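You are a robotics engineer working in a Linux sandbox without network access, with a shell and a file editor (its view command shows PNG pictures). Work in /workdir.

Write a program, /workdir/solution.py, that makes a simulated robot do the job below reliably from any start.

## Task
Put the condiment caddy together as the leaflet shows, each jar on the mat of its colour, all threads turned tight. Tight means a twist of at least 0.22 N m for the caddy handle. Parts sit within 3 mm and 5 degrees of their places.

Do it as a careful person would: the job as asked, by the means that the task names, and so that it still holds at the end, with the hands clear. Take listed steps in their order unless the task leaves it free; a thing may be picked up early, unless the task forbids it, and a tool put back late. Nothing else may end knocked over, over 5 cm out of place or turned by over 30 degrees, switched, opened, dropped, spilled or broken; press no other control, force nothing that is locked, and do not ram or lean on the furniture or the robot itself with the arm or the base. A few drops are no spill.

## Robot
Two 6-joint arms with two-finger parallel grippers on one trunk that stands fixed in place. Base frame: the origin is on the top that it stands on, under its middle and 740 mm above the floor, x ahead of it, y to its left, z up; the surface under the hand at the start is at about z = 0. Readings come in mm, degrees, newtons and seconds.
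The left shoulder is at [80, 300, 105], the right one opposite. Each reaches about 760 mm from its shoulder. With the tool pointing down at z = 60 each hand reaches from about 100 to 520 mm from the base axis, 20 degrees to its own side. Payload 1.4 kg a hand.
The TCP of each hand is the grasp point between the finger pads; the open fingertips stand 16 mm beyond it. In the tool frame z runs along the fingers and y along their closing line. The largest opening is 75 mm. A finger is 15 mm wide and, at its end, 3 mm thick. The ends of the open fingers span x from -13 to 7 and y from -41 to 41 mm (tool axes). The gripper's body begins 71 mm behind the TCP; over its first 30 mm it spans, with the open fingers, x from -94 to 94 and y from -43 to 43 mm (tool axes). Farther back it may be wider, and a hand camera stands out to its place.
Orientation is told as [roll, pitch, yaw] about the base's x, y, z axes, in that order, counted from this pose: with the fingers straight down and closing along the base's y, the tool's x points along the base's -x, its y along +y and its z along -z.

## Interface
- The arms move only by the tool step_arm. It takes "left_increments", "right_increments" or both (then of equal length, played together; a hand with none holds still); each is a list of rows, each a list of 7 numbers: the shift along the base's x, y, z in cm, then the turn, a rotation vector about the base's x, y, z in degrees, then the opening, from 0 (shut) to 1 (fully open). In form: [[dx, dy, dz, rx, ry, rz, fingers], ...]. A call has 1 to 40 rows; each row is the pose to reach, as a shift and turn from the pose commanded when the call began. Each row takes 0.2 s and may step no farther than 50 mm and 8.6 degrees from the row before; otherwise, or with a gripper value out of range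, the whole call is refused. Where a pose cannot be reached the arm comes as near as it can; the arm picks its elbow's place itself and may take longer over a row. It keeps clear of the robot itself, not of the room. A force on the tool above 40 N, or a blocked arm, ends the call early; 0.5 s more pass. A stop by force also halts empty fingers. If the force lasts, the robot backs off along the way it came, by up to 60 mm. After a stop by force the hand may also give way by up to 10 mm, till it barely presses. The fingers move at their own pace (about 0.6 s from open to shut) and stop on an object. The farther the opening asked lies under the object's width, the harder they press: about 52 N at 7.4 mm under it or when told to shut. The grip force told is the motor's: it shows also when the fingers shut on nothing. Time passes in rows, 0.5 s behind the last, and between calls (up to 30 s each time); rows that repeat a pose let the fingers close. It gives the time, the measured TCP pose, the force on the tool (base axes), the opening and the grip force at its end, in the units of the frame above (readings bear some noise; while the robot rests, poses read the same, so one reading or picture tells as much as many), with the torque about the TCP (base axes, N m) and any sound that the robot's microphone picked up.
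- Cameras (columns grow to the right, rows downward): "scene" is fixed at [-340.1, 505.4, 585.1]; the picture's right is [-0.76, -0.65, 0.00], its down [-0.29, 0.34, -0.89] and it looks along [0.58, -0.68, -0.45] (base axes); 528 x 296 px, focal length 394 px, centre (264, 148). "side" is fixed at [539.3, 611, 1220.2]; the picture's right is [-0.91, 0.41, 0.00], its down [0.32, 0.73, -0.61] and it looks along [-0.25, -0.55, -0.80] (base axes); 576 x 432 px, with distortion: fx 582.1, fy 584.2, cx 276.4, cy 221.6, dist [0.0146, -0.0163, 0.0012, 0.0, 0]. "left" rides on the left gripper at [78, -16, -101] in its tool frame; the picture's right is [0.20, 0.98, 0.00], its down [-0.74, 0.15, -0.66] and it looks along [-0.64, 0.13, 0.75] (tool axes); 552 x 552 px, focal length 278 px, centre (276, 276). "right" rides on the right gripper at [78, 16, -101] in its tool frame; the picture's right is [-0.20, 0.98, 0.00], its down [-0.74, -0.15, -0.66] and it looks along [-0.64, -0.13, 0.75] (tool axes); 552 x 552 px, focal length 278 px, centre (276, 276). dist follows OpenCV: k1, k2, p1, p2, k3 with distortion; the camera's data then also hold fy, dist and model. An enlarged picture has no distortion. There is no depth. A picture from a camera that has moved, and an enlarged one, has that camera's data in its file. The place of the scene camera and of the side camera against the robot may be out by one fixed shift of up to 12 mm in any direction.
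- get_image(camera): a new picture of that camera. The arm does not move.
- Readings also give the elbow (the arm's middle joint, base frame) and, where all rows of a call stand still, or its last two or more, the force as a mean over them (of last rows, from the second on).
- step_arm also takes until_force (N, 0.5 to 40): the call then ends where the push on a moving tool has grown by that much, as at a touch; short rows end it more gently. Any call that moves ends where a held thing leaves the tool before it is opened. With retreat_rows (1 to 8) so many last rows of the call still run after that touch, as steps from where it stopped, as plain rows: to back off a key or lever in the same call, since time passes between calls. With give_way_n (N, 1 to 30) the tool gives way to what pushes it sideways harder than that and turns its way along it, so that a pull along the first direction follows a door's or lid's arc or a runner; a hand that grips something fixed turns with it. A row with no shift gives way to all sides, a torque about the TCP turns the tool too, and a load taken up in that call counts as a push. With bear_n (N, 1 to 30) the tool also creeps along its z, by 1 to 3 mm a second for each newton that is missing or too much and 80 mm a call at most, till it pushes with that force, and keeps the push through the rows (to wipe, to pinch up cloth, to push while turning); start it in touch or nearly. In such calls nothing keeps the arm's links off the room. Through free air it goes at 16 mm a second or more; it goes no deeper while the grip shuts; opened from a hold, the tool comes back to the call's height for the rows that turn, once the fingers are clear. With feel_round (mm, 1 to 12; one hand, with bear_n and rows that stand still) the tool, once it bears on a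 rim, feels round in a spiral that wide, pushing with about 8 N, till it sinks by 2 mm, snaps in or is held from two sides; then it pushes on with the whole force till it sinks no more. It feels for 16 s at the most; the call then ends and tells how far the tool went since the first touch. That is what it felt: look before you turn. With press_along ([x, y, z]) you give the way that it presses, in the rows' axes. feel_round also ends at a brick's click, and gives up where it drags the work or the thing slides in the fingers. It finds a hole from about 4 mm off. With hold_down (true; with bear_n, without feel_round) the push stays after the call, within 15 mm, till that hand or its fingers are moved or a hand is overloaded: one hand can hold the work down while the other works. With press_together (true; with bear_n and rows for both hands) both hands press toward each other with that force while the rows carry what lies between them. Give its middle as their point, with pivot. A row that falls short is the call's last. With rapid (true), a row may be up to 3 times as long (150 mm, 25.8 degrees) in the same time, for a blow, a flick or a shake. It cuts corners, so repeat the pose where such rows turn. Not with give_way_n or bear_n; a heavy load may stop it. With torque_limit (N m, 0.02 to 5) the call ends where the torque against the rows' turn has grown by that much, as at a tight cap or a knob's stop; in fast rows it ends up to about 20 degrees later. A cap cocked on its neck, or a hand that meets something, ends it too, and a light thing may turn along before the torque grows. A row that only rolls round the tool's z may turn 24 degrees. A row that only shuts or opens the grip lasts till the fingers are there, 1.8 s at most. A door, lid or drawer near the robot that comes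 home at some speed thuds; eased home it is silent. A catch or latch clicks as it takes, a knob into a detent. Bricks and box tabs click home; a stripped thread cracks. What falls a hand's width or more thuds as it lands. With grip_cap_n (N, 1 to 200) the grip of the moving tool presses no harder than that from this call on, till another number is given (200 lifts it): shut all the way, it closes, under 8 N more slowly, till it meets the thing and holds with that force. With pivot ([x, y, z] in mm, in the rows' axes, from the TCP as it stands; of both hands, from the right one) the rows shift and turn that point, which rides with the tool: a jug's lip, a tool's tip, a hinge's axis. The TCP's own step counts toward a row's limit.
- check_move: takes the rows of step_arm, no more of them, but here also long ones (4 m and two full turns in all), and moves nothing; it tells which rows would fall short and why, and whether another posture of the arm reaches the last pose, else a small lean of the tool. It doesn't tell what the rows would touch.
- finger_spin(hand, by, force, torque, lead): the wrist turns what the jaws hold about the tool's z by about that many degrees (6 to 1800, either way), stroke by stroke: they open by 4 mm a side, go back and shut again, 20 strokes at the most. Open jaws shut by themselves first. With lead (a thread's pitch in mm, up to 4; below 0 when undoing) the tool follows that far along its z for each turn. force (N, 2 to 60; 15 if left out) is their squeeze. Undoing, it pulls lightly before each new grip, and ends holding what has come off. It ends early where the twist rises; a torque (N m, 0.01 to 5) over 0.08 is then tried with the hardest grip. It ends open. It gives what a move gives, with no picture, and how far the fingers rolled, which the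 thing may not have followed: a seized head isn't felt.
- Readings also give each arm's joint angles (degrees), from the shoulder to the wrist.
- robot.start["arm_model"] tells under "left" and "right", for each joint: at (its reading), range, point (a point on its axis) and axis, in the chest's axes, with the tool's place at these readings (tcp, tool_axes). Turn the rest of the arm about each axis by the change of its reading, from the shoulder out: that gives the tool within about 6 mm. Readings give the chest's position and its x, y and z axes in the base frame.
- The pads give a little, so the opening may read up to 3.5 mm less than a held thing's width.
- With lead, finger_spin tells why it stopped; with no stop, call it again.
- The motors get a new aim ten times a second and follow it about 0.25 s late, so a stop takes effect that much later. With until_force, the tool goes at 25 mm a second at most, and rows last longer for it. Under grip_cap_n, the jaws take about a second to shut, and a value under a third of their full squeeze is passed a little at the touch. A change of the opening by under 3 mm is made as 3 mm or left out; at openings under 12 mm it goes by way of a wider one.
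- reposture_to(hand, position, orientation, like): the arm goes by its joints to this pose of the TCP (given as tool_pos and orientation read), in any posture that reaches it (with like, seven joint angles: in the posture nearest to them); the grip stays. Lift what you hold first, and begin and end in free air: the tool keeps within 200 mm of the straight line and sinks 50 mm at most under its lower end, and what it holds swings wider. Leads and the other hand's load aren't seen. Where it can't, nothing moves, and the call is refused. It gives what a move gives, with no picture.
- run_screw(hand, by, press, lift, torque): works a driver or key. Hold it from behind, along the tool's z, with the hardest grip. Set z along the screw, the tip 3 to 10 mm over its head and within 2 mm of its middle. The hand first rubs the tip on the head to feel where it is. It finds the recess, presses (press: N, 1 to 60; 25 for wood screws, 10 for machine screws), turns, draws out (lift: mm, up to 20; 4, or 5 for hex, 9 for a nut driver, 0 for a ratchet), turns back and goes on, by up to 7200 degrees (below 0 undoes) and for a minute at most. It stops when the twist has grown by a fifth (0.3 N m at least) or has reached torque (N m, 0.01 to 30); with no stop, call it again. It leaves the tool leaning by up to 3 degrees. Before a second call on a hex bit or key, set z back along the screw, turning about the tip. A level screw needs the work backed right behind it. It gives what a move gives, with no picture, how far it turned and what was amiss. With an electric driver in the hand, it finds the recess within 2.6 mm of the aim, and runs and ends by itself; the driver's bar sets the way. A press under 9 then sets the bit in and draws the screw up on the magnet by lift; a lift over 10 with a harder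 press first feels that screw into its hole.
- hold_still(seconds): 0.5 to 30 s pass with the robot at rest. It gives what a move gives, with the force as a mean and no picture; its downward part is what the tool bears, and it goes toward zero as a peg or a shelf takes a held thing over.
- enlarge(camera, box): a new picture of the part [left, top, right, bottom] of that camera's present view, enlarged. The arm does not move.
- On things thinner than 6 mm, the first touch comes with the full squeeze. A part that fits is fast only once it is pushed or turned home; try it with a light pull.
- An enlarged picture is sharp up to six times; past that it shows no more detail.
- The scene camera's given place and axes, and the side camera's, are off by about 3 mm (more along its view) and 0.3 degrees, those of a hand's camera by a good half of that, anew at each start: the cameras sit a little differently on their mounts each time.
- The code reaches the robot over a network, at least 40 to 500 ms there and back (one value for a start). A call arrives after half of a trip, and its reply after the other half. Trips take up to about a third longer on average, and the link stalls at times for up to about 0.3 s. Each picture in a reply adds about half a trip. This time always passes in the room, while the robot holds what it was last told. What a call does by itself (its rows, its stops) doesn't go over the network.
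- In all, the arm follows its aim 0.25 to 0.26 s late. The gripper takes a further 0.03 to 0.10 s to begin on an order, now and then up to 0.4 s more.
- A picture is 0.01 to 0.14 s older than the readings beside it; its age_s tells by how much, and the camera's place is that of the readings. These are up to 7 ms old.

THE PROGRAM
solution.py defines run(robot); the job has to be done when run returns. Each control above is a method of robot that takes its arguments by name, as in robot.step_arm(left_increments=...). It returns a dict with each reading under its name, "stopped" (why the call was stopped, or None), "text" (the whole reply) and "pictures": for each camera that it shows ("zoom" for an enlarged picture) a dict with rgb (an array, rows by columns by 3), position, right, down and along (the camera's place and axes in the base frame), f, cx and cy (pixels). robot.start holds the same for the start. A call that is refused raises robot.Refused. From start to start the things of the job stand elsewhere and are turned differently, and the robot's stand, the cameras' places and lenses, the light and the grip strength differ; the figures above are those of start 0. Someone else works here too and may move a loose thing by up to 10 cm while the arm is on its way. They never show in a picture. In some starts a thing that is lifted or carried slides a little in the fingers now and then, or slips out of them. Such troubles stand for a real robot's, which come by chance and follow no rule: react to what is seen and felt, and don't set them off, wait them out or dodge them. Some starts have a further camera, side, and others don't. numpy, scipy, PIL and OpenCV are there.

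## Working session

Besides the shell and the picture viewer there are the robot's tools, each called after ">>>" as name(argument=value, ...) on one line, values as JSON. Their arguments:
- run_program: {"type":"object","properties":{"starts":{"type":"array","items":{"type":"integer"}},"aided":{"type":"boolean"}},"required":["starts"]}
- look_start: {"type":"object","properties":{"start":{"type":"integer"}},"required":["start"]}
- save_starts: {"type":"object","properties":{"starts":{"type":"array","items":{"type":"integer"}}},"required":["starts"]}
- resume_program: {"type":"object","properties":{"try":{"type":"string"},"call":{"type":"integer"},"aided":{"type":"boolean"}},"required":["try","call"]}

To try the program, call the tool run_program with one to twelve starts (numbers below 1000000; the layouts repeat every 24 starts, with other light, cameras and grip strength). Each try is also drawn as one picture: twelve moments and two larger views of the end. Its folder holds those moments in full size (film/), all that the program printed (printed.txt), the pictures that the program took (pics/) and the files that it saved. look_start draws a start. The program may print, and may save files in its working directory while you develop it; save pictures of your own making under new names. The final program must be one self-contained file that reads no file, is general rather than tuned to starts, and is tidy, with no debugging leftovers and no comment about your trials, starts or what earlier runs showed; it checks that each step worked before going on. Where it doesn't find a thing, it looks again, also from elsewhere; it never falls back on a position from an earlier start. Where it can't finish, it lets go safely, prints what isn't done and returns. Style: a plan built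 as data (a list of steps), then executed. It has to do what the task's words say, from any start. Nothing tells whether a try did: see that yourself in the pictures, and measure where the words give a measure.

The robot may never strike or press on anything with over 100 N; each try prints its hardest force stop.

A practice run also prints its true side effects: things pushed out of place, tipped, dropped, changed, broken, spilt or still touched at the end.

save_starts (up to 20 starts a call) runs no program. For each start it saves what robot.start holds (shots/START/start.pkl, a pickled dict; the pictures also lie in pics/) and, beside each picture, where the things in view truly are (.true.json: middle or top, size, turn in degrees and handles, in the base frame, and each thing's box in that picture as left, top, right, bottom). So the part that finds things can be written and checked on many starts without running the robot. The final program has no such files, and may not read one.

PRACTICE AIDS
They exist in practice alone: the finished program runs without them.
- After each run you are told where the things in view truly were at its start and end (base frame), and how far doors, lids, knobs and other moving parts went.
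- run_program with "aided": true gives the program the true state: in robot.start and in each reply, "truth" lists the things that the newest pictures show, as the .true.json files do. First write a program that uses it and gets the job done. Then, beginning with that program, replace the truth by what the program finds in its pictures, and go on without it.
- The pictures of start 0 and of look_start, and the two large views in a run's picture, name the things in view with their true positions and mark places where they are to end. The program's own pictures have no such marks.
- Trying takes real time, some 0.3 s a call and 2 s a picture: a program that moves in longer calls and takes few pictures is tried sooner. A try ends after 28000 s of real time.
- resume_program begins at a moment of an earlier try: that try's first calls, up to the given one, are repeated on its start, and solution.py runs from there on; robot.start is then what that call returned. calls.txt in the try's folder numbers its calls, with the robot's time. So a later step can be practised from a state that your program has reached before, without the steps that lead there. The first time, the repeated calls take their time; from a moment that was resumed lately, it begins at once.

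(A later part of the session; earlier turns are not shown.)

>>> run_program(starts=[0,3,8], aided=true)

```text
start 0: the program ran to its end; ended at 563 s after 328 calls; force stops 0; side effects: none; picture: runs/014_start0/film.png
truly, at the start (base frame, mm): caddy base middle [318.0, -266.0, 42.0], turned 1.0 degrees; ring plate middle [491.0, 63.0, 12.0], turned -71.0 degrees; brass pillar middle [187.0, -257.0, 22.0], turned -134.0 degrees; condiment spoon middle [404.0, -420.0, 69.0], turned -90.0 degrees; chilli flake jar middle [110.0, -533.0, 35.0], turned 102.0 degrees; jar lid middle [369.0, -741.0, 15.0], turned 48.0 degrees; brass pillar middle [241.0, -418.0, 22.0], turned 95.0 degrees; condiment spoon middle [404.0, -462.0, 69.0], turned -90.0 degrees; sugar jar middle [168.0, 82.0, 35.0], turned -160.0 degrees; jar lid middle [207.0, 249.0, 15.0], turned 147.0 degrees; brass pillar middle [313.0, -404.0, 22.0], turned -60.0 degrees; condiment spoon middle [404.0, -504.0, 69.0], turned -90.0 degrees; fish sauce jar middle [257.0, -71.0, 35.0], turned -120.0 degrees; jar lid middle [269.0, 87.0, 15.0], turned -106.0 degrees; brass pillar middle [381.0, -667.0, 22.0], turned 85.0 degrees; condiment spoon middle [404.0, -546.0, 69.0], turned -90.0 degrees
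truly, at the end (base frame, mm): caddy base middle [318.0, -266.0, 42.0], turned 1.0 degrees; ring plate middle [318.0, -267.0, 60.0], turned -90.0 degrees; brass pillar middle [317.0, -184.0, 35.0], turned -88.0 degrees; condiment spoon middle [398.0, -420.0, 69.0], turned -87.0 degrees; chilli flake jar middle [273.0, -311.0, 57.0], turned 176.0 degrees; jar lid middle [360.0, -222.0, 100.0], turned 152.0 degrees; brass pillar middle [400.0, -265.0, 35.0], turned 126.0 degrees; condiment spoon middle [404.0, -462.0, 69.0], turned -90.0 degrees; sugar jar middle [362.0, -311.0, 57.0], turned 126.0 degrees; jar lid middle [272.0, -311.0, 100.0], turned 71.0 degrees; brass pillar middle [236.0, -268.0, 35.0], turned -74.0 degrees; condiment spoon middle [404.0, -504.0, 69.0], turned -90.0 degrees; fish sauce jar middle [361.0, -222.0, 57.0], turned -151.0 degrees; jar lid middle [273.0, -224.0, 100.0], turned -151.0 degrees; brass pillar middle [319.0, -348.0, 35.0], turned 115.0 degrees; condiment spoon middle [404.0, -546.0, 69.0], turned -90.0 degrees
[328] olution.py", line 1545, in f
    for step in PLAN[:-1]: job.do(step)
                           ~~~~~~^^^^^^
  File "solution.py", line 1529, in _d
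    QUIET[0]=False; snap(s,step.text); return _do(s,step)
                                              ~~~^^^^^^^^
  File "solution.py", line 1432, in do
    if self.attempt(step):
       ~~~~~~~~~~~~^^^^^^
  File "solution.py", line 1417, in attempt
    self.take(carry)
    ~~~~~~~~~^^^^^^^
  File "solution.py", line 1358, in take
    self.close_on(arm, thing)
    ~~~~~~~~~~~~~^^^^^^^^^^^^
  File "solution.py", line 1366, in close_on
    raise Trouble(f"the grip on the {thing.kind.name} failed")
<run_path>.Trouble: the grip on the spoon failed

[328] END real 542 calls 456 cpu 83 sim 563

start 3: the program ran to its end; ended at 474 s after 219 calls; force stops 0; side effects: caddy plate is still touched; picture: runs/014_start3/film.png
truly, at the start (base frame, mm): caddy base middle [221.0, 4.0, 42.0], turned 79.0 degrees; ring plate middle [483.0, 298.0, 12.0], turned -124.0 degrees; brass pillar middle [366.0, -30.0, 22.0], turned -130.0 degrees; condiment spoon middle [404.0, -220.0, 69.0], turned -90.0 degrees; chilli flake jar middle [431.0, -85.0, 35.0], turned -60.0 degrees; jar lid middle [393.0, -494.0, 15.0], turned 39.0 degrees; brass pillar middle [462.0, -11.0, 22.0], turned -177.0 degrees; condiment spoon middle [404.0, -262.0, 69.0], turned -90.0 degrees; sugar jar middle [294.0, 313.0, 35.0], turned -125.0 degrees; jar lid middle [393.0, 80.0, 15.0], turned 106.0 degrees; brass pillar middle [448.0, -398.0, 22.0], turned 173.0 degrees; condiment spoon middle [404.0, -304.0, 69.0], turned -90.0 degrees; fish sauce jar middle [179.0, 227.0, 35.0], turned -143.0 degrees; jar lid middle [235.0, 405.0, 15.0], turned -52.0 degrees; brass pillar middle [306.0, -451.0, 22.0], turned 180.0 degrees; condiment spoon middle [404.0, -346.0, 69.0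], turned -90.0 degrees
truly, at the end (base frame, mm): caddy base middle [221.0, 4.0, 42.0], turned 79.0 degrees; ring plate middle [220.0, 3.0, 69.0], turned 174.0 degrees; brass pillar middle [236.0, 85.0, 35.0], turned -110.0 degrees; condiment spoon middle [404.0, -220.0, 69.0], turned -90.0 degrees; chilli flake jar middle [431.0, -85.0, 35.0], turned -60.0 degrees; jar lid middle [393.0, -494.0, 15.0], turned 39.0 degrees; brass pillar middle [206.0, -77.0, 35.0], turned -173.0 degrees; condiment spoon middle [404.0, -262.0, 69.0], turned -90.0 degrees; sugar jar middle [294.0, 313.0, 35.0], turned -125.0 degrees; jar lid middle [393.0, 80.0, 15.0], turned 106.0 degrees; brass pillar middle [141.0, 19.0, 35.0], turned -108.0 degrees; condiment spoon middle [404.0, -304.0, 69.0], turned -90.0 degrees; fish sauce jar middle [179.0, 227.0, 35.0], turned -143.0 degrees; jar lid middle [235.0, 405.0, 15.0], turned -52.0 degrees; brass pillar middle [302.0, -11.0, 35.0], turned -101.0 degrees; condiment spoon middle [404.0, -346.0, 69.0], turned -90.0 degrees
[219] n.py", line 1545, in f
    for step in PLAN[:-1]: job.do(step)
                           ~~~~~~^^^^^^
  File "solution.py", line 1529, in _d
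    QUIET[0]=False; snap(s,step.text); return _do(s,step)
                                              ~~~^^^^^^^^
  File "solution.py", line 1432, in do
    if self.attempt(step):
       ~~~~~~~~~~~~^^^^^^
  File "solution.py", line 1418, in attempt
    self.put(arm, carry.seat)
    ~~~~~~~~^^^^^^^^^^^^^^^^^
  File "solution.py", line 1533, in _pt
    _put(s,arm,seat); snap(s,'put')
    ~~~~^^^^^^^^^^^^
  File "solution.py", line 1396, in put
    raise Trouble(f"the {thing.kind.name} does not go in")
<run_path>.Trouble: the ring plate does not go in

[219] END real 445 calls 365 cpu 74 sim 474

start 8: the program ran to its end; ended at 371 s after 157 calls; force stops 0; side effects: none; picture: runs/014_start8/film.png
truly, at the start (base frame, mm): caddy base middle [315.0, -115.0, 42.0], turned -2.0 degrees; ring plate middle [315.0, 133.0, 12.0], turned 73.0 degrees; brass pillar middle [488.0, -251.0, 22.0], turned 76.0 degrees; condiment spoon middle [396.0, -265.0, 69.0], turned -87.0 degrees; chilli flake jar middle [234.0, -269.0, 35.0], turned 18.0 degrees; jar lid middle [186.0, -631.0, 15.0], turned 100.0 degrees; brass pillar middle [302.0, -418.0, 9.0], turned 92.0 degrees; condiment spoon middle [399.0, -307.0, 69.0], turned -87.0 degrees; sugar jar middle [106.0, 3.0, 35.0], turned 92.0 degrees; jar lid middle [307.0, 402.0, 15.0], turned -152.0 degrees; brass pillar middle [224.0, -465.0, 22.0], turned 52.0 degrees; condiment spoon middle [401.0, -349.0, 69.0], turned -87.0 degrees; fish sauce jar middle [48.0, 117.0, 35.0], turned -110.0 degrees; jar lid middle [224.0, 327.0, 15.0], turned -16.0 degrees; brass pillar middle [492.0, -495.0, 22.0], turned 151.0 degrees; condiment spoon middle [403.0, -391.0, 69.0], turned -87.0 degrees
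truly, at the end (base frame, mm): caddy base middle [315.0, -115.0, 42.0], turned -2.0 degrees; ring plate middle [315.0, 133.0, 12.0], turned 73.0 degrees; brass pillar middle [488.0, -251.0, 22.0], turned 76.0 degrees; condiment spoon middle [396.0, -265.0, 69.0], turned -87.0 degrees; chilli flake jar middle [234.0, -269.0, 35.0], turned 18.0 degrees; jar lid middle [186.0, -631.0, 15.0], turned 100.0 degrees; brass pillar middle [311.0, -197.0, 35.0], turned 152.0 degrees; condiment spoon middle [399.0, -307.0, 69.0], turned -87.0 degrees; sugar jar middle [106.0, 3.0, 35.0], turned 92.0 degrees; jar lid middle [307.0, 402.0, 15.0], turned -152.0 degrees; brass pillar middle [397.0, -117.0, 35.0], turned 127.0 degrees; condiment spoon middle [401.0, -349.0, 69.0], turned -87.0 degrees; fish sauce jar middle [48.0, 117.0, 35.0], turned -110.0 degrees; jar lid middle [224.0, 327.0, 15.0], turned -16.0 degrees; brass pillar middle [318.0, -34.0, 35.0], turned -150.0 degrees; condiment spoon middle [403.0, -391.0, 69.0], turned -87.0 degrees
[157]  line 1537, in guarded
    try: f()
         ~^^
  File "solution.py", line 1545, in f
    for step in PLAN[:-1]: job.do(step)
                           ~~~~~~^^^^^^
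  File "solution.py", line 1529, in _d
    QUIET[0]=False; snap(s,step.text); return _do(s,step)
                                              ~~~^^^^^^^^
  File "solution.py", line 1432, in do
    if self.attempt(step):
       ~~~~~~~~~~~~^^^^^^
  File "solution.py", line 1414, in attempt
    carry = self.choose(step, seat)
  File "solution.py", line 1509, in _c
    c=_choose(s,step,seat); a=c.arm
  File "solution.py", line 1323, in choose
    raise Trouble(f"no {step.kind.name} is seen")
<run_path>.Trouble: no pillar is seen

[157] END real 306 calls 239 cpu 63 sim 370
```

```bash
cd /workdir; grep -n -A200 'CARRY green' runs/014_start0/log.txt | grep -v ' rows ' | cut -c1-170 | head -100; tail -32 runs/014_start0/log.txt | head -16 | cut -c1-190
```

```text
147:[170] CARRY green jar r 2.3 [ 127. -449.] [164. -24.  -0.  -0.] [227.  10.  -0.   0.] 
149-[172]   fit#45 green jar  q0.76 moved [-0.8  0.5 -0.3  0.   0.  -0. ] at [ 126.7 -448.6    2.6] 
152-[175]   fit#46 green jar  q0.71 moved [ 0.5 -0.6 -0.7 -0.   0.  -0. ] at [ 127.2 -449.2    2. ] 
155-[178]   fit#47 green jar held q0.64 moved [ 0.1 -0.5 -0.4 -0.2 -0.4  0. ] at [ 127.3 -449.5   26.6] 
157-[180]   fit#48 green jar held q0.73 moved [ 0.4  0.6 -1.2  0.4  0.6  0. ] at [ 273.  -220.3   79.4] 
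158-[180]   fit#49 ring plate  q0.90 moved [ 0.4 -0.   0.1 -0.1 -0.1 -0. ] at [ 317.7 -265.6   49.1] err [-0.3  0.4  0.4] tilt 0 yaw 0
160-[182]   fit#50 green jar held q0.71 moved [ 0.4  0.1  0.4 -0.   0.   0. ] at [ 272.7 -221.6   65.4] 
161-[182]   fit#51 ring plate  q0.92 moved [ 0.1 -0.6  0.3 -0.  -0.1 -0. ] at [ 317.8 -266.3   49.4] err [-0.2 -0.3  0.8] tilt 0 yaw 0
165-[185] SNAP put t=349
168-[188]   fit#52 ring plate  q0.88 moved [-0.2 -0.1 -0.1  0.   0.1 -0.2] at [ 317.6 -266.4   49.2] err [-0.4 -0.4  0.5] tilt 0 yaw 0
169-[188]   fit#53 green jar  q0.66 moved [-0.5 -0.2 -0.2  0.  -0.  -0. ] at [ 273.1 -222.6   23.2] 
170-[188] SNAP brown jar t=352
171-[188] CARRY brown jar r 1.5 [256. -71.] [302.  -4.   0.   0.] [312.   1.  -0.   0.] 
173-[190]   fit#54 brown jar  q0.67 moved [-0.3  0.7 -0.5  0.  -0.1 -0. ] at [255.7 -70.    3.7] err [-1.3  1.   3.7] tilt 0
176-[193]   fit#55 brown jar  q0.76 moved [ 1.  -0.1 -1.   0.  -0.  -0. ] at [256.7 -70.1   2.8] err [-0.3  0.8  2.8] tilt 0
180-[197]   fit#56 brown jar held q0.73 moved [ 0.5  0.6 -1.8  0.3 -0.6 -0. ] at [257.5 -69.8  25.4] err [ 0.6 -0.9  1.4] tilt 0
182-[199]   fit#57 brown jar held q0.65 moved [ 0.2 -0.2 -0.2 -0.1  0.3 -0. ] at [ 362.3 -224.1   81.2] err [ 1.3 -1.1  0.2] tilt 0
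183-[199]   fit#58 ring plate  q0.74 moved [ 0.4 -0.6  0.2 -0.2 -0.1 -0. ] at [ 318.1 -267.    49.5] err [ 0.1 -1.   0.9] tilt 0 yaw 0
185-[201]   fit#59 brown jar held q0.69 moved [ 0.2 -0.4  0.1 -0.1  0.4  0. ] at [ 362.3 -222.7   64. ] err [ 0.5  0.3 -0. ] tilt 0
186-[201]   fit#60 ring plate  q0.78 moved [-0.3  0.7  0.1 -0.  -0.   0.1] at [ 317.7 -266.3   49.6] err [-0.3 -0.3  1. ] tilt 0 yaw 0
190-[204] SNAP put t=374
193-[207]   fit#61 ring plate  q0.72 moved [-0.4  0.2 -0.2  0.  -0.   0.1] at [ 317.4 -266.1   49.4] err [-0.6 -0.1  0.8] tilt 0 yaw 0
194-[207]   fit#62 brown jar  q0.70 moved [-0.4  0.1 -0.3  0.  -0.  -0. ] at [ 360.9 -221.9   23. ] err [-0.1  0.2  1. ] tilt 0
195-[207] SNAP red jar t=378
196-[207] CARRY red jar r 1.5 [ 109. -532.] [237.   3.   0.  -0.] [214.   3.  -0.  -0.] 
198-[209]   fit#63 red jar  q0.60 moved [-0.2 -0.2 -0.3 -0.1  0.1  0. ] at [ 108.6 -532.1    3. ] err [-1.3  0.9  3. ] tilt 0
201-[212]   fit#64 red jar  q0.60 moved [ 1.  -0.3 -0.5 -0.   0.1 -0. ] at [ 109.6 -532.4    2.5] err [-0.3  0.6  2.5] tilt 0
204-[215]   fit#65 red jar held q0.51 moved [-0.  -0.1 -0.9 -0.3 -0.5  0. ] at [ 109.6 -534.3   26.1] err [-0.   0.9  2.1] tilt 0
206-[217]   fit#66 red jar held q0.64 moved [ 0.2  0.3 -0.2  0.3  0.5  0. ] at [ 273.5 -307.7   82.7] err [ 1.5  0.2 -1.3] tilt 0
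207-[217]   fit#67 ring plate  q0.83 moved [ 0.5  0.5 -0.   0.2 -0.   0. ] at [ 317.9 -265.6   49.4] err [-0.1  0.4  0.8] tilt 0 yaw 0
209-[219]   fit#68 red jar held q0.64 moved [ 0.2 -0.3  0.1 -0.1  0.2 -0. ] at [ 275.3 -310.7   62.9] err [ 1.3 -0.7 -1.1] tilt 0
210-[219]   fit#69 ring plate  q0.80 moved [ 0.3 -1.5 -0.1  0.1 -0.1 -0.2] at [ 318.2 -267.1   49.3] err [ 0.2 -1.1  0.6] tilt 0 yaw -0
214-[222] SNAP put t=403
217-[225]   fit#70 ring plate  q0.83 moved [-0.7  0.8  0.5  0.1  0.2  0.2] at [ 317.4 -266.4   49.7] err [-0.6  0.6  0.9] tilt 0 yaw 0
218-[225]   fit#71 red jar  q0.64 moved [-1.   0.5 -0.1  0.  -0.  -0. ] at [ 272.7 -309.9   23.4] err [-0.3  1.   1.4] tilt 0
219-[225] SNAP white jar t=406
220-[225] CARRY white jar r 1.8 [167.  86.] [400.   1.  10.  -0.] [300.   2.  10.   0.] 
222-[227]   fit#72 white jar  q0.58 moved [ 1.7 -1.4  0.2  0.   0.1  0. ] at [169.2  85.    0.9] err [1.2 3.  0.9] tilt 0
225-[230]   fit#73 white jar  q0.60 moved [-0.1  0.2  0.6 -0.   0.   0. ] at [169.1  85.2   1.5] err [1.1 3.2 1.5] tilt 0
228-[233]   fit#74 white jar held q0.57 moved [ 0.2  0.7  1.1  0.4  0.4 -0. ] at [167.4  81.4  24.9] err [0.8 2.1 1.9] tilt 1
230-[235]   fit#75 white jar held q0.57 moved [-0.3 -0.5  0.  -0.2  1.3  0. ] at [ 357.7 -309.2   80.6] err [ 2.4 -0.2  0.5] tilt 1
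231-[235]   fit#76 ring plate  q0.77 moved [ 0.4 -0.6  0.  -0.1 -0.1 -0.1] at [ 317.8 -266.9   49.7] err [-0.2  0.1  1.1] tilt 0 yaw 0
233-[237]   fit#77 white jar held q0.48 moved [-0.2 -0.1 -0.   0.1 -0.1 -0. ] at [ 361.5 -309.8   64.9] err [ 1.5 -1.  -0.1] tilt 2
234-[237]   fit#78 ring plate  q0.74 moved [ 0.  -0.3 -0.2 -0.1 -0.1  0. ] at [ 317.8 -267.2   49.5] err [-0.2 -0.3  0.9] tilt 0 yaw 0
238-[240] SNAP put t=430
241-[243]   fit#79 ring plate  q0.74 moved [-0.2  0.2 -0.2  0.  -0.  -0. ] at [ 317.6 -267.    49.3] err [-0.4 -0.   0.7] tilt 0 yaw 0
242-[243]   fit#80 white jar  q0.44 moved [-0.6  0.2  0.1 -0.   0.   0. ] at [ 361.1 -310.7   23.3] err [-0.9  0.3  1.3] tilt 0
243-[243] SNAP lid on the green jar t=434
244-[243] CARRY lid on the green jar r 2.7 [271.  90.] [442.  -2.  10.   0.] [225.  -5.  10.   0.] 
246-[245]   fit#81 lid  q1.00 moved [ 0.6 -0.8  0.1  0.1  0.  -0. ] at [271.4  89.    1.1] err [2.4 1.9 1.1] tilt 0
249-[248]   fit#82 lid  q0.89 moved [ 0.7 -0.9  0.   0.  -0.  -0. ] at [272.1  88.    1.1] err [3.1 1.  1.1] tilt 0
253-[252]   fit#83 lid held q0.87 moved [ 0.2  0.4  2.   0.6  1.3 -0. ] at [271.6  86.3  30.7] err [2.8 0.4 2.5] tilt 1
255-[254]   fit#84 lid held q0.87 moved [-0.3 -0.3  0.1  0.2  1.2  0. ] at [ 274.1 -221.   121.7] err [ 1.2 -0.   0.7] tilt 2
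256-[254]   fit#85 ring plate  q0.81 moved [ 0.1 -0.2 -0.   0.   0.  -0.1] at [ 317.7 -267.2   49.3] err [-0.3 -0.3  0.6] tilt 0 yaw -0
258-[256]   fit#86 lid held q0.87 moved [-0.2 -0.2  0.1  0.1 -0.2 -0. ] at [ 274.5 -224.4  101.2] err [ 1.5 -0.5  1.1] tilt 3
259-[256]   fit#87 ring plate  q0.77 moved [ 0.  -0.4  0.3 -0.1  0.  -0. ] at [ 317.7 -267.6   49.6] err [-0.3 -0.6  1. ] tilt 0 yaw -0
265-[261] SNAP put t=460
268-[264]   fit#88 ring plate  q0.78 moved [ 0.   1.1 -0.2  0.1  0.1  0.1] at [ 317.7 -266.5   49.3] err [-0.3  0.5  0.6] tilt 0 yaw 0
269-[264]   fit#89 lid  q0.94 moved [-0.6 -1.  -0.2 -0.   0.  -0. ] at [ 273.1 -223.7   86.8] err [0.1 0.2 1.8] tilt 0
270-[264] SNAP lid on the brown jar t=464
271-[264] CARRY lid on the brown jar r 5.4 [ 368. -742.] [536. -35.  30.  -0.] [308.   1.  30.   0.] 
273-[266]   fit#90 lid  q0.92 moved [-0.4 -2.3  0.5 -0.   0.  -0. ] at [ 367.4 -744.5    0.9] err [-1.5 -3.5  0.9] tilt 0
276-[269]   fit#91 lid  q0.79 moved [-2.  -2.4  0.2  0.   0.  -0. ] at [ 365.5 -746.9    1.2] err [-3.5 -5.9  1.1] tilt 0
280-[273]   fit#92 lid held q0.84 moved [-0.4 -0.8  0.9 -0.   1.9 -0. ] at [ 363.5 -743.9   27.7] err [-2.5 -3.1  1.4] tilt 0
282-[275]   fit#93 lid held q0.94 moved [-0.1  0.3 -2.1  0.1  0.2  0. ] at [ 359.4 -222.   116.1] err [ 3.5  1.  -3. ] tilt 3
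283-[275]   fit#94 ring plate  q0.71 moved [-1.1  0.7 -0.5 -0.1 -0.2 -0. ] at [ 316.7 -265.8   48.8] err [-1.3  1.2  0.1] tilt 0 yaw 0
285-[277]   fit#95 lid held q0.62 moved [ 0.   0.2 -0.   0.1  0.2  0. ] at [ 360.7 -222.   100.2] err [ 3.8  0.  -3.9] tilt 3
286-[277]   fit#96 ring plate  q0.71 moved [ 0.3 -0.5  0.1 -0.  -0.1  0. ] at [ 317.  -266.4   48.9] err [-1.   0.6  0.1] tilt 0 yaw 0
290-[280] SNAP put t=492
293-[283]   fit#97 ring plate  q0.78 moved [-0.  -0.7 -0.6  0.  -0.1 -0.1] at [ 317.  -267.1   48.3] err [-1.  -0.1 -0.5] tilt 0 yaw 0
294-[283]   fit#98 lid  q0.81 moved [-0.1  0.6 -0.1 -0.   0.   0. ] at [ 360.7 -222.6   86.1] err [ 0.6 -0.6  1. ] tilt 0
295-[283] SNAP lid on the red jar t=494
296-[283] CARRY lid on the red jar r 6.0 [207. 253.] [568.  -0.  30.   0.] [209.   3.  30.   0.] 
298-[285]   fit#99 lid  q0.92 moved [ 2.3 -0.8  0.2 -0.   0.1  0. ] at [209.  252.3   1.9] err [2.  3.3 1.9] tilt 0
301-[288]   fit#100 lid  q0.77 moved [ 1.6  1.7  0.3 -0.   0.  -0. ] at [210.6 254.1   2.3] err [3.6 5.1 2.3] tilt 0
305-[292]   fit#101 lid held q0.87 moved [-0.2  0.1  1.3  0.9  1.6 -0. ] at [209.1 250.8  27.6] err [3.3 3.1 3.4] tilt 1
307-[294]   fit#102 lid held q0.80 moved [-0.2 -0.2 -0.1  0.   2.5 -0. ] at [ 272.4 -311.1  114.6] err [ 1.7 -0.  -1.6] tilt 3
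308-[294]   fit#103 ring plate  q0.75 moved [ 0.8  0.9  0.8 -0.   0.   0.1] at [ 317.8 -266.2   49.1] err [-0.2  0.8  0.3] tilt 0 yaw 0
310-[296]   fit#104 lid held q0.62 moved [-0.1 -0.4 -0.3 -0.   0.4  0. ] at [ 272.6 -310.8  100.4] err [ 2.6 -0.8 -1.6] tilt 5
311-[296]   fit#105 ring plate  q0.75 moved [-0.7 -1.   0.5 -0.1  0.1 -0.3] at [ 317.1 -267.1   49.7] err [-0.9 -0.1  1. ] tilt 0 yaw -0
314-[298] SNAP put t=522
317-[301]   fit#106 ring plate  q0.65 moved [-0.3  1.1 -0.4  0.   0.1  0.3] at [ 316.8 -266.    49.3] err [-1.2  1.   0.6] tilt 0 yaw 0
318-[301]   fit#107 lid  q0.80 moved [-1.2 -0.4 -0.5  0.   0.1 -0. ] at [ 271.6 -310.6   86. ] err [-0.4  0.4  1. ] tilt 0
319-[301] SNAP lid on the white jar t=525
320-[301] CARRY lid on the white jar r 6.1 [ 511. -609.] [543.  35.  30.   0.] [297.   2.  30.   0.] 
322-[303]   fit#108 lid  q0.93 moved [ 1.1  0.4  0.  -0.   0.   0. ] at [ 512.1 -608.5    0.4] err ?
325-[306]   fit#109 lid  q0.82 moved [ 0.8  0.5  0.2 -0.  -0.1  0. ] at [ 512.9 -608.     0.6] err ?
329-[310]   fit#110 lid held q0.86 moved [0.1 0.  2.9 0.  2.1 0. ] at [ 512.9 -608.5   33.1] err ?
331-[312]   fit#111 lid held q1.00 moved [-0.2  0.  -2.2  0.   0.1  0. ] at [ 359.1 -309.3  112.8] err ?
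332-[312]   fit#112 ring plate  q0.81 moved [ 0.4 -0.8 -0.2  0.1 -0.1 -0.2] at [ 317.2 -266.8   49.1] err [-0.8  0.2  0.3] tilt 0 yaw 0
334-[314]   fit#113 lid held q0.79 moved [-0.2  0.  -0.8  0.  -0.2 -0. ] at [ 361.6 -310.4  102.4] err ?
335-[314]   fit#114 ring plate  q0.72 moved [-0.3 -0.4 -0.7 -0.  -0.  -0.1] at [ 316.9 -267.2   48.4] err [-1.1 -0.2 -0.4] tilt 0 yaw -0
339-[317] SNAP put t=550
342-[320]   fit#115 ring plate  q0.79 moved [-0.2  1.1  0.1 -0.1 -0.1  0.6] at [ 316.8 -266.1   48.5] err [-1.2  0.9 -0.3] tilt 0 yaw 0
343-[320]   fit#116 lid  q0.83 moved [-0.9 -1.2 -0.2 -0.  -0.  -0. ] at [ 360.  -310.9   86.1] err ?
344-[320] SNAP spoon 1 t=553
345-[320] CARRY spoon 1 r 3.6 [ 404. -421.] [364.  19.  10.   0.] [356.  11.  10.  -0.] 
347-[322]   fit#117 spoon  q0.85 moved [ 1.  -0.7  0.   0.   1.5 -0. ] at [ 405.1 -421.3    7.7] err [ 2.4 -2.1 -0.9] tilt 0 yaw -0
[320]   fit#116 lid  q0.83 moved [-0.9 -1.2 -0.2 -0.  -0.  -0. ] at [ 360.  -310.9   86.1] err ?
[320] SNAP spoon 1 t=553
[320] CARRY spoon 1 r 3.6 [ 404. -421.] [364.  19.  10.   0.] [356.  11.  10.  -0.] 
[321]     r 6 rows  at [ 405.4 -422.7  177.5] miss [ 2.1 -1.4  1.9  0.1 -0.2  0.1] F [-4.8  2.1 -2.4] T [ 1. -4.  1.] w35.2 
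[322]   fit#117 spoon  q0.85 moved [ 1.  -0.7  0.   0.   1.5 -0. ] at [ 405.1 -421.3    7.7] err [ 2.4 -2.1 -0.9] tilt 0 yaw -0
[323]     r 5 rows  at [ 406.  -422.   143.9] miss [-1.2  0.1 -1.7  0.1  0.3 -0. ] F [ 2.3 -1.8  0.7] T [2. 1. 1.] w35.2 
[324]     r 8 rows  at [ 407.3 -421.1  118.7] miss [ 0.2  1.   1.1 -0.1  0.1 -0.1] F [ 1.1 -0.4  1.1] T [ 2.  2. -1.] w35.2 
[325]   fit#118 spoon  q0.77 moved [ 3.9  1.   0.  -0.2 -0.   0. ] at [ 409.  -420.3    7.7] err [ 6.4 -0.6 -0.9] tilt 0 yaw -0
[326]     r 2 rows  at [ 411.4 -419.7  119.7] miss [ 0.4  0.9  2.1 -0.  -0.3  0. ] F [-1.6  0.7  0.2] T [2. 0. 2.] w35.2 
[327]     r 2 rows  at [ 413.  -420.2  118.9] miss [ 1.6 -0.5 -0.7 -0.2 -0.4  0.1] F [0.5 0.4 0.5] T [2. 2. 3.] w0.0 
[328]     r 2 rows  at [ 412.9 -420.5  118.8] miss [-0.1 -0.3 -0.1  0.1  0.  -0.1] F [0.9 0.3 0.4] T [ 0.  2. -2.] w35.0 
[328] TROUBLE the grip on the spoon failed
[328] olution.py", line 1545, in f
    for step in PLAN[:-1]: job.do(step)
                           ~~~~~~^^^^^^
  File "solution.py", line 1529, in _d
```

```bash
cd /workdir && grep -A48 'CARRY ring' runs/014_start3/log.txt | cut -c1-190; grep -E 'confirm|stock' runs/014_start*/log.txt | cut -c1-150
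```

```text
[157] CARRY ring plate l 1.5 [482. 300.] [421.  -3.   9.  -0.] [336.  -9.  10.  -0.] 
[158]     l 16 rows  at [481.9 299.4  80.4] miss [ 1.2 -0.8 -1.  -0.2 -0.4  0.2] F [ 4.3 -0.3  0.8] T [9. 8. 2.] w35.6 
[159]   fit#36 ring plate  q0.84 moved [-0.1 -2.1  0.   0.3  0.1 -0.3] at [481.9 298.   -3.6] err [-1.1  0.  -4.7] tilt 0 yaw 0
[160]     l 4 rows  at [478.6 296.9  52.1] miss [-2.  -1.1  0.8  0.1 -0.  -0.1] F [ 1.6 -0.5  0.4] T [2. 2. 1.] w35.6 
[161]     l 8 rows  at [481.6 298.4  25.7] miss [ 1.   0.5  2.4  0.2 -0.1 -0.1] F [-0.3  0.1 -0.4] T [-3.  1.  0.] w35.6 
[162]   fit#37 ring plate  q0.84 moved [-0.2 -0.8 -0.6  0.2  0.2  0. ] at [481.7 297.3  -4.2] err [-1.3 -0.8 -5.5] tilt 0 yaw 1
[163]     l 2 rows  at [479.3 297.2  20.9] miss [-1.2  0.  -1.8 -0.2  0.2 -0.1] F [-0.4 -0.9  0.3] T [ 1.  1. -3.] w35.6 
[164]     l 2 rows  at [479.5 297.4  20.9] miss [ 0.2  0.2 -0.  -0.  -0.1  0. ] F [2.7 0.8 0.9] T [ 4.  6. -7.] w22.3 
[165]     l 6 rows  at [477.1 297.5  42.2] miss [-2.3  0.1 -6.6  0.   1.3 -0. ] F [ 0.1  0.9 -2.9] T [ 2. -3.  0.] w22.0 
[166]   fit#38 ring plate held q0.14 moved [ 0.  -0.4  0.2 -0.   0.7  0.3] at [478.4 297.1  17.3] err [-1.5 -1.  -6.1] tilt 1 yaw -7
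[167]     l 28 rows  at [220.2   6.9 135.2] miss [ 0.4  0.5  2.7 -0.4 -0.   0.1] F [ 1.  -2.4  0.3] T [2. 2. 5.] w22.0 
[168]   fit#39 ring plate held q0.20 moved [-0.2  0.   0.1 -0.6 -0.9  3.7] at [220.9   4.  110.3] err [ 1.9  1.1 -0.9] tilt 1 yaw -4
[168]   fit#40 base  q0.86 moved [ 1.4  0.8 -0.2  0.  -0.   0.1] at [221.6   4.1   0.4] err [ 0.7  0.2 -0.7] tilt 0 yaw 1
[169]     l 6 rows  at [221.6   6.8 117.9] miss [ 0.4 -0.3  1.6 -0.3 -0.2 -0.1] F [-1.8  1.1 -2.4] T [0. 2. 4.] w22.0 
[170]   fit#41 ring plate held q0.14 moved [ 0.2 -0.1  0.1 -0.8  0.6  1.7] at [222.    4.1  92.9] err [ 1.1  1.1 -0.8] tilt 1 yaw -5
[170]   fit#42 base  q0.79 moved [ 0.2  0.2 -0.2  0.   0.   0.1] at [221.8   4.3   0.2] err [ 0.9  0.4 -0.9] tilt 0 yaw 1
[171]     l 4 rows  at [222.7   7.  110.9] miss [ 1.3 -0.3 -0.3 -0.   0.  -0.1] F [ 0.2 -0.3 -0.7] T [ 2. -1.  0.] w22.0 
[172]     l 2 rows  at [221.4   7.  109. ] miss [-0.  -0.3 -2.1  0.2  0.1  0.2] F [ 0.3 -1.  -0.9] T [-2.  2. -4.] w22.0 
[173]     l 4 rows  at [220.8   7.5  98.2] miss [-0.6  0.1 -0.9  0.1  0.   0.2] F [-0.2 -0.4 -1.1] T [ 0.  2. -3.] w22.0 
[174]     l 8 rows  at [220.9   8.2  86.4] miss [-0.5  0.9 16.2 -0.7 -0.2  0. ] F [ 0.2 -2.4  9.4] T [14.  6.  2.] w22.0 
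[175]     l 4 rows  at [221.2   8.2  86.7] miss [-0.2  0.9 -7.6 -0.3  0.  -0.2] F [-1.2  2.7  0.9] T [-3.  1.  4.] w22.0 
[176]   fit#43 ring plate held q0.18 moved [-1.9  0.2 -0.   0.5 -2.1  1.6] at [222.    6.4  57.6] err [-0.1  1.6 -6.4] tilt 1 yaw -5
[176]   fit#44 base  q0.71 moved [-0.9 -0.1 -0.2  0.2  0.  -0.2] at [220.9   4.2   0. ] err [-0.   0.3 -1. ] tilt 0 yaw 0
[177]     l 3 rows  at [220.5   7.3  87.3] miss [-0.   0.3 -1.8  0.4  0.2 -0.1] F [-1.1  1.7 -1.4] T [-2.  4.  1.] w22.0 
[178]     l 5 rows  at [220.3   6.6  81.6] miss [-0.2 -0.3  7.4 -0.4 -0.4 -0.1] F [ 0.9 -2.2  7.6] T [24. 14. -2.] w22.0 
[179]     l 4 rows  at [220.6   7.2  82.2] miss [ 0.9 -2.2 -7.3 -0.3 -0.3 -0.3] F [-0.5  2.2 -1.9] T [-4. -1.  1.] w22.0 
[180]   fit#45 ring plate held q0.17 moved [ 0.8  0.1 -0.  -0.6  1.6  3.1] at [221.4   4.5  57.6] err [ 0.5  0.4 -1.4] tilt 0 yaw -4
[180]   fit#46 base  q0.80 moved [-0.   0.2  0.   0.1 -0.1  0. ] at [220.9   4.4   0. ] err [-0.   0.4 -0.8] tilt 0 yaw 1
[181]     l 3 rows  at [219.6   7.8  83.7] miss [ 0.  -1.7 -0.9 -0.   0.   0.1] F [ 0.  -2.7 -0.6] T [ 0.  5. -4.] w22.0 
[182]     l 2 rows  at [220.5   8.4  83.3] miss [ 0.9 -1.  -1.3 -0.1  0.2  0.2] F [-0.8 -1.2 -0.6] T [ 2. -2. -3.] w22.0 
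[183]     l 2 rows  at [220.    8.2  83.3] miss [ 0.5 -1.2 -1.2 -0.1  0.2  0.1] F [-0.3 -1.3 -1.5] T [-6.  1.  0.] w22.0 
[184]     l 2 rows  at [219.8   8.2  83.5] miss [ 0.3 -1.2 -1.  -0.1  0.2  0. ] F [ 1.4 -2.2 -1.5] T [-3.  2.  1.] w22.0 
[185]     l 2 rows  at [218.9   8.1  83.5] miss [-0.6 -1.4 -1.   0.1  0.  -0.1] F [-0.7  0.5 -2.1] T [-11.   0.  -4.] w22.0 
[186]     l 5 rows  at [220.2   8.4  81.8] miss [ 0.6 -1.  12.3 -0.9 -0.6 -0.1] F [ 0.8 -2.4  5.9] T [20. 14.  3.] w22.0 
[187]     l 4 rows  at [219.8   7.4  82.4] miss [-1.4  2.6 -7.4  0.1 -0.   0.4] F [-1.3  1.3 -1.1] T [-4. -4.  5.] w22.0 
[188]   fit#47 ring plate held q0.17 moved [ 0.3 -0.1 -0.  -0.3  0.8  3.3] at [220.3   5.   57.6] err [-1.6 -0.1 -1.1] tilt 0 yaw -4
[188]   fit#48 base  q0.76 moved [-1.2 -0.5 -0.1 -0.   0.  -0.2] at [219.8   3.9  -0. ] err [-1.2 -0.  -0.9] tilt 0 yaw 0
[189]     l 3 rows  at [220.1   6.6  83.2] miss [-0.   2.3 -1.5  0.7  0.2  0.1] F [-0.3  1.6 -1. ] T [-15.  -2.   4.] w22.0 
[190]     l 2 rows  at [220.3   6.3  83.7] miss [ 0.2  2.1 -1.   0.7  0.3 -0.1] F [-0.1  0.8 -2.2] T [-3. -3.  5.] w22.0 
[191]     l 2 rows  at [219.5   5.   83.8] miss [-0.6  0.7 -0.9  0.5  0.1 -0.2] F [ 0.8 -0.9 -0.9] T [-2.  0.  5.] w22.0 
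[192]     l 2 rows  at [219.7   5.2  83.6] miss [-0.4  0.9 -1.1  0.4 -0.  -0.2] F [ 1.1 -1.3 -0.3] T [ 0. -1. -2.] w22.0 
[193]     l 2 rows  at [220.9   5.7  83.5] miss [ 0.8  1.5 -1.2  0.4  0.1  0.2] F [-0.7  0.2 -2.4] T [-2. -5. -1.] w22.0 
[194]     l 5 rows  at [219.7   5.2  81.6] miss [-0.4  1.  11.9 -0.4 -0.4  0. ] F [ 1.  -3.8  7.4] T [27. 13. -3.] w22.0 
[195]     l 4 rows  at [221.    6.1  82.4] miss [-0.6 -1.3 -7.1 -0.1  0.1 -0.6] F [-2.6  5.1 -2.3] T [-10. -24.  -5.] w22.0 
[196]   fit#49 ring plate held q0.15 moved [ 0.4  0.3 -0.1 -0.6  0.7  2.9] at [221.9   3.6  57.7] err [ 1.   0.6 -0.7] tilt 0 yaw -4
[196]   fit#50 base  q0.71 moved [ 1.5  0.3  0.4 -0.1 -0.   0.3] at [221.3   4.2   0.3] err [ 0.4  0.2 -0.6] tilt 0 yaw 1
[197]     l 3 rows  at [222.3   7.2  83.2] miss [-0.8 -0.6 -1.7  0.   0.2 -0. ] F [-1.8  1.3 -1.4] T [-2. -9.  0.] w22.0 
[198]     l 5 rows  at [221.8   7.7  81.4] miss [-1.3 -0.2 11.5 -1.  -0.3  0. ] F [-1.  -1.7  6.4] T [ 40. -18.   0.] w22.0 
[199]     l 4 rows  at [221.1   6.3  82.6] miss [ 2.7  0.1 -6.8  0.3  0.2  0.2] F [-1.2  2.2 -2.1] T [-11.  -2.  -1.] w22.0 
runs/014_start0/log.txt:[45] stock 20 views; missing ['handle', 'lid', 'green jar', 'brown jar', 'red jar', 'white jar', 'pillar']
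runs/014_start0/log.txt:[75] confirm green jar [ 127.5 -449.1    2.9] True
runs/014_start0/log.txt:[79] confirm brown jar [256.  -70.7   4.2] True
runs/014_start0/log.txt:[83] confirm red jar [ 108.8 -531.9    3.4] True
runs/014_start0/log.txt:[83] stock 32 views; missing []
runs/014_start3/log.txt:[45] stock 20 views; missing ['handle', 'lid', 'green jar', 'brown jar', 'red jar', 'white jar', 'pillar']
runs/014_start3/log.txt:[75] confirm green jar [ 146.5 -189.9    2.1] True
runs/014_start3/log.txt:[80] confirm brown jar [179.7 228.1   0.2] True
runs/014_start3/log.txt:[85] confirm red jar [431.4 -84.3  -1.5] True
runs/014_start3/log.txt:[85] stock 32 views; missing []
runs/014_start8/log.txt:[45] stock 20 views; missing ['handle', 'lid', 'green jar', 'brown jar', 'red jar', 'white jar', 'pillar']
runs/014_start8/log.txt:[75] confirm green jar [153.  -98.7   3.9] True
runs/014_start8/log.txt:[80] confirm brown jar [ 49.5 114.5   1.3] True
runs/014_start8/log.txt:[85] confirm red jar [ 233.8 -270.4    1.8] True
runs/014_start8/log.txt:[85] stock 32 views; missing ['pillar']
```

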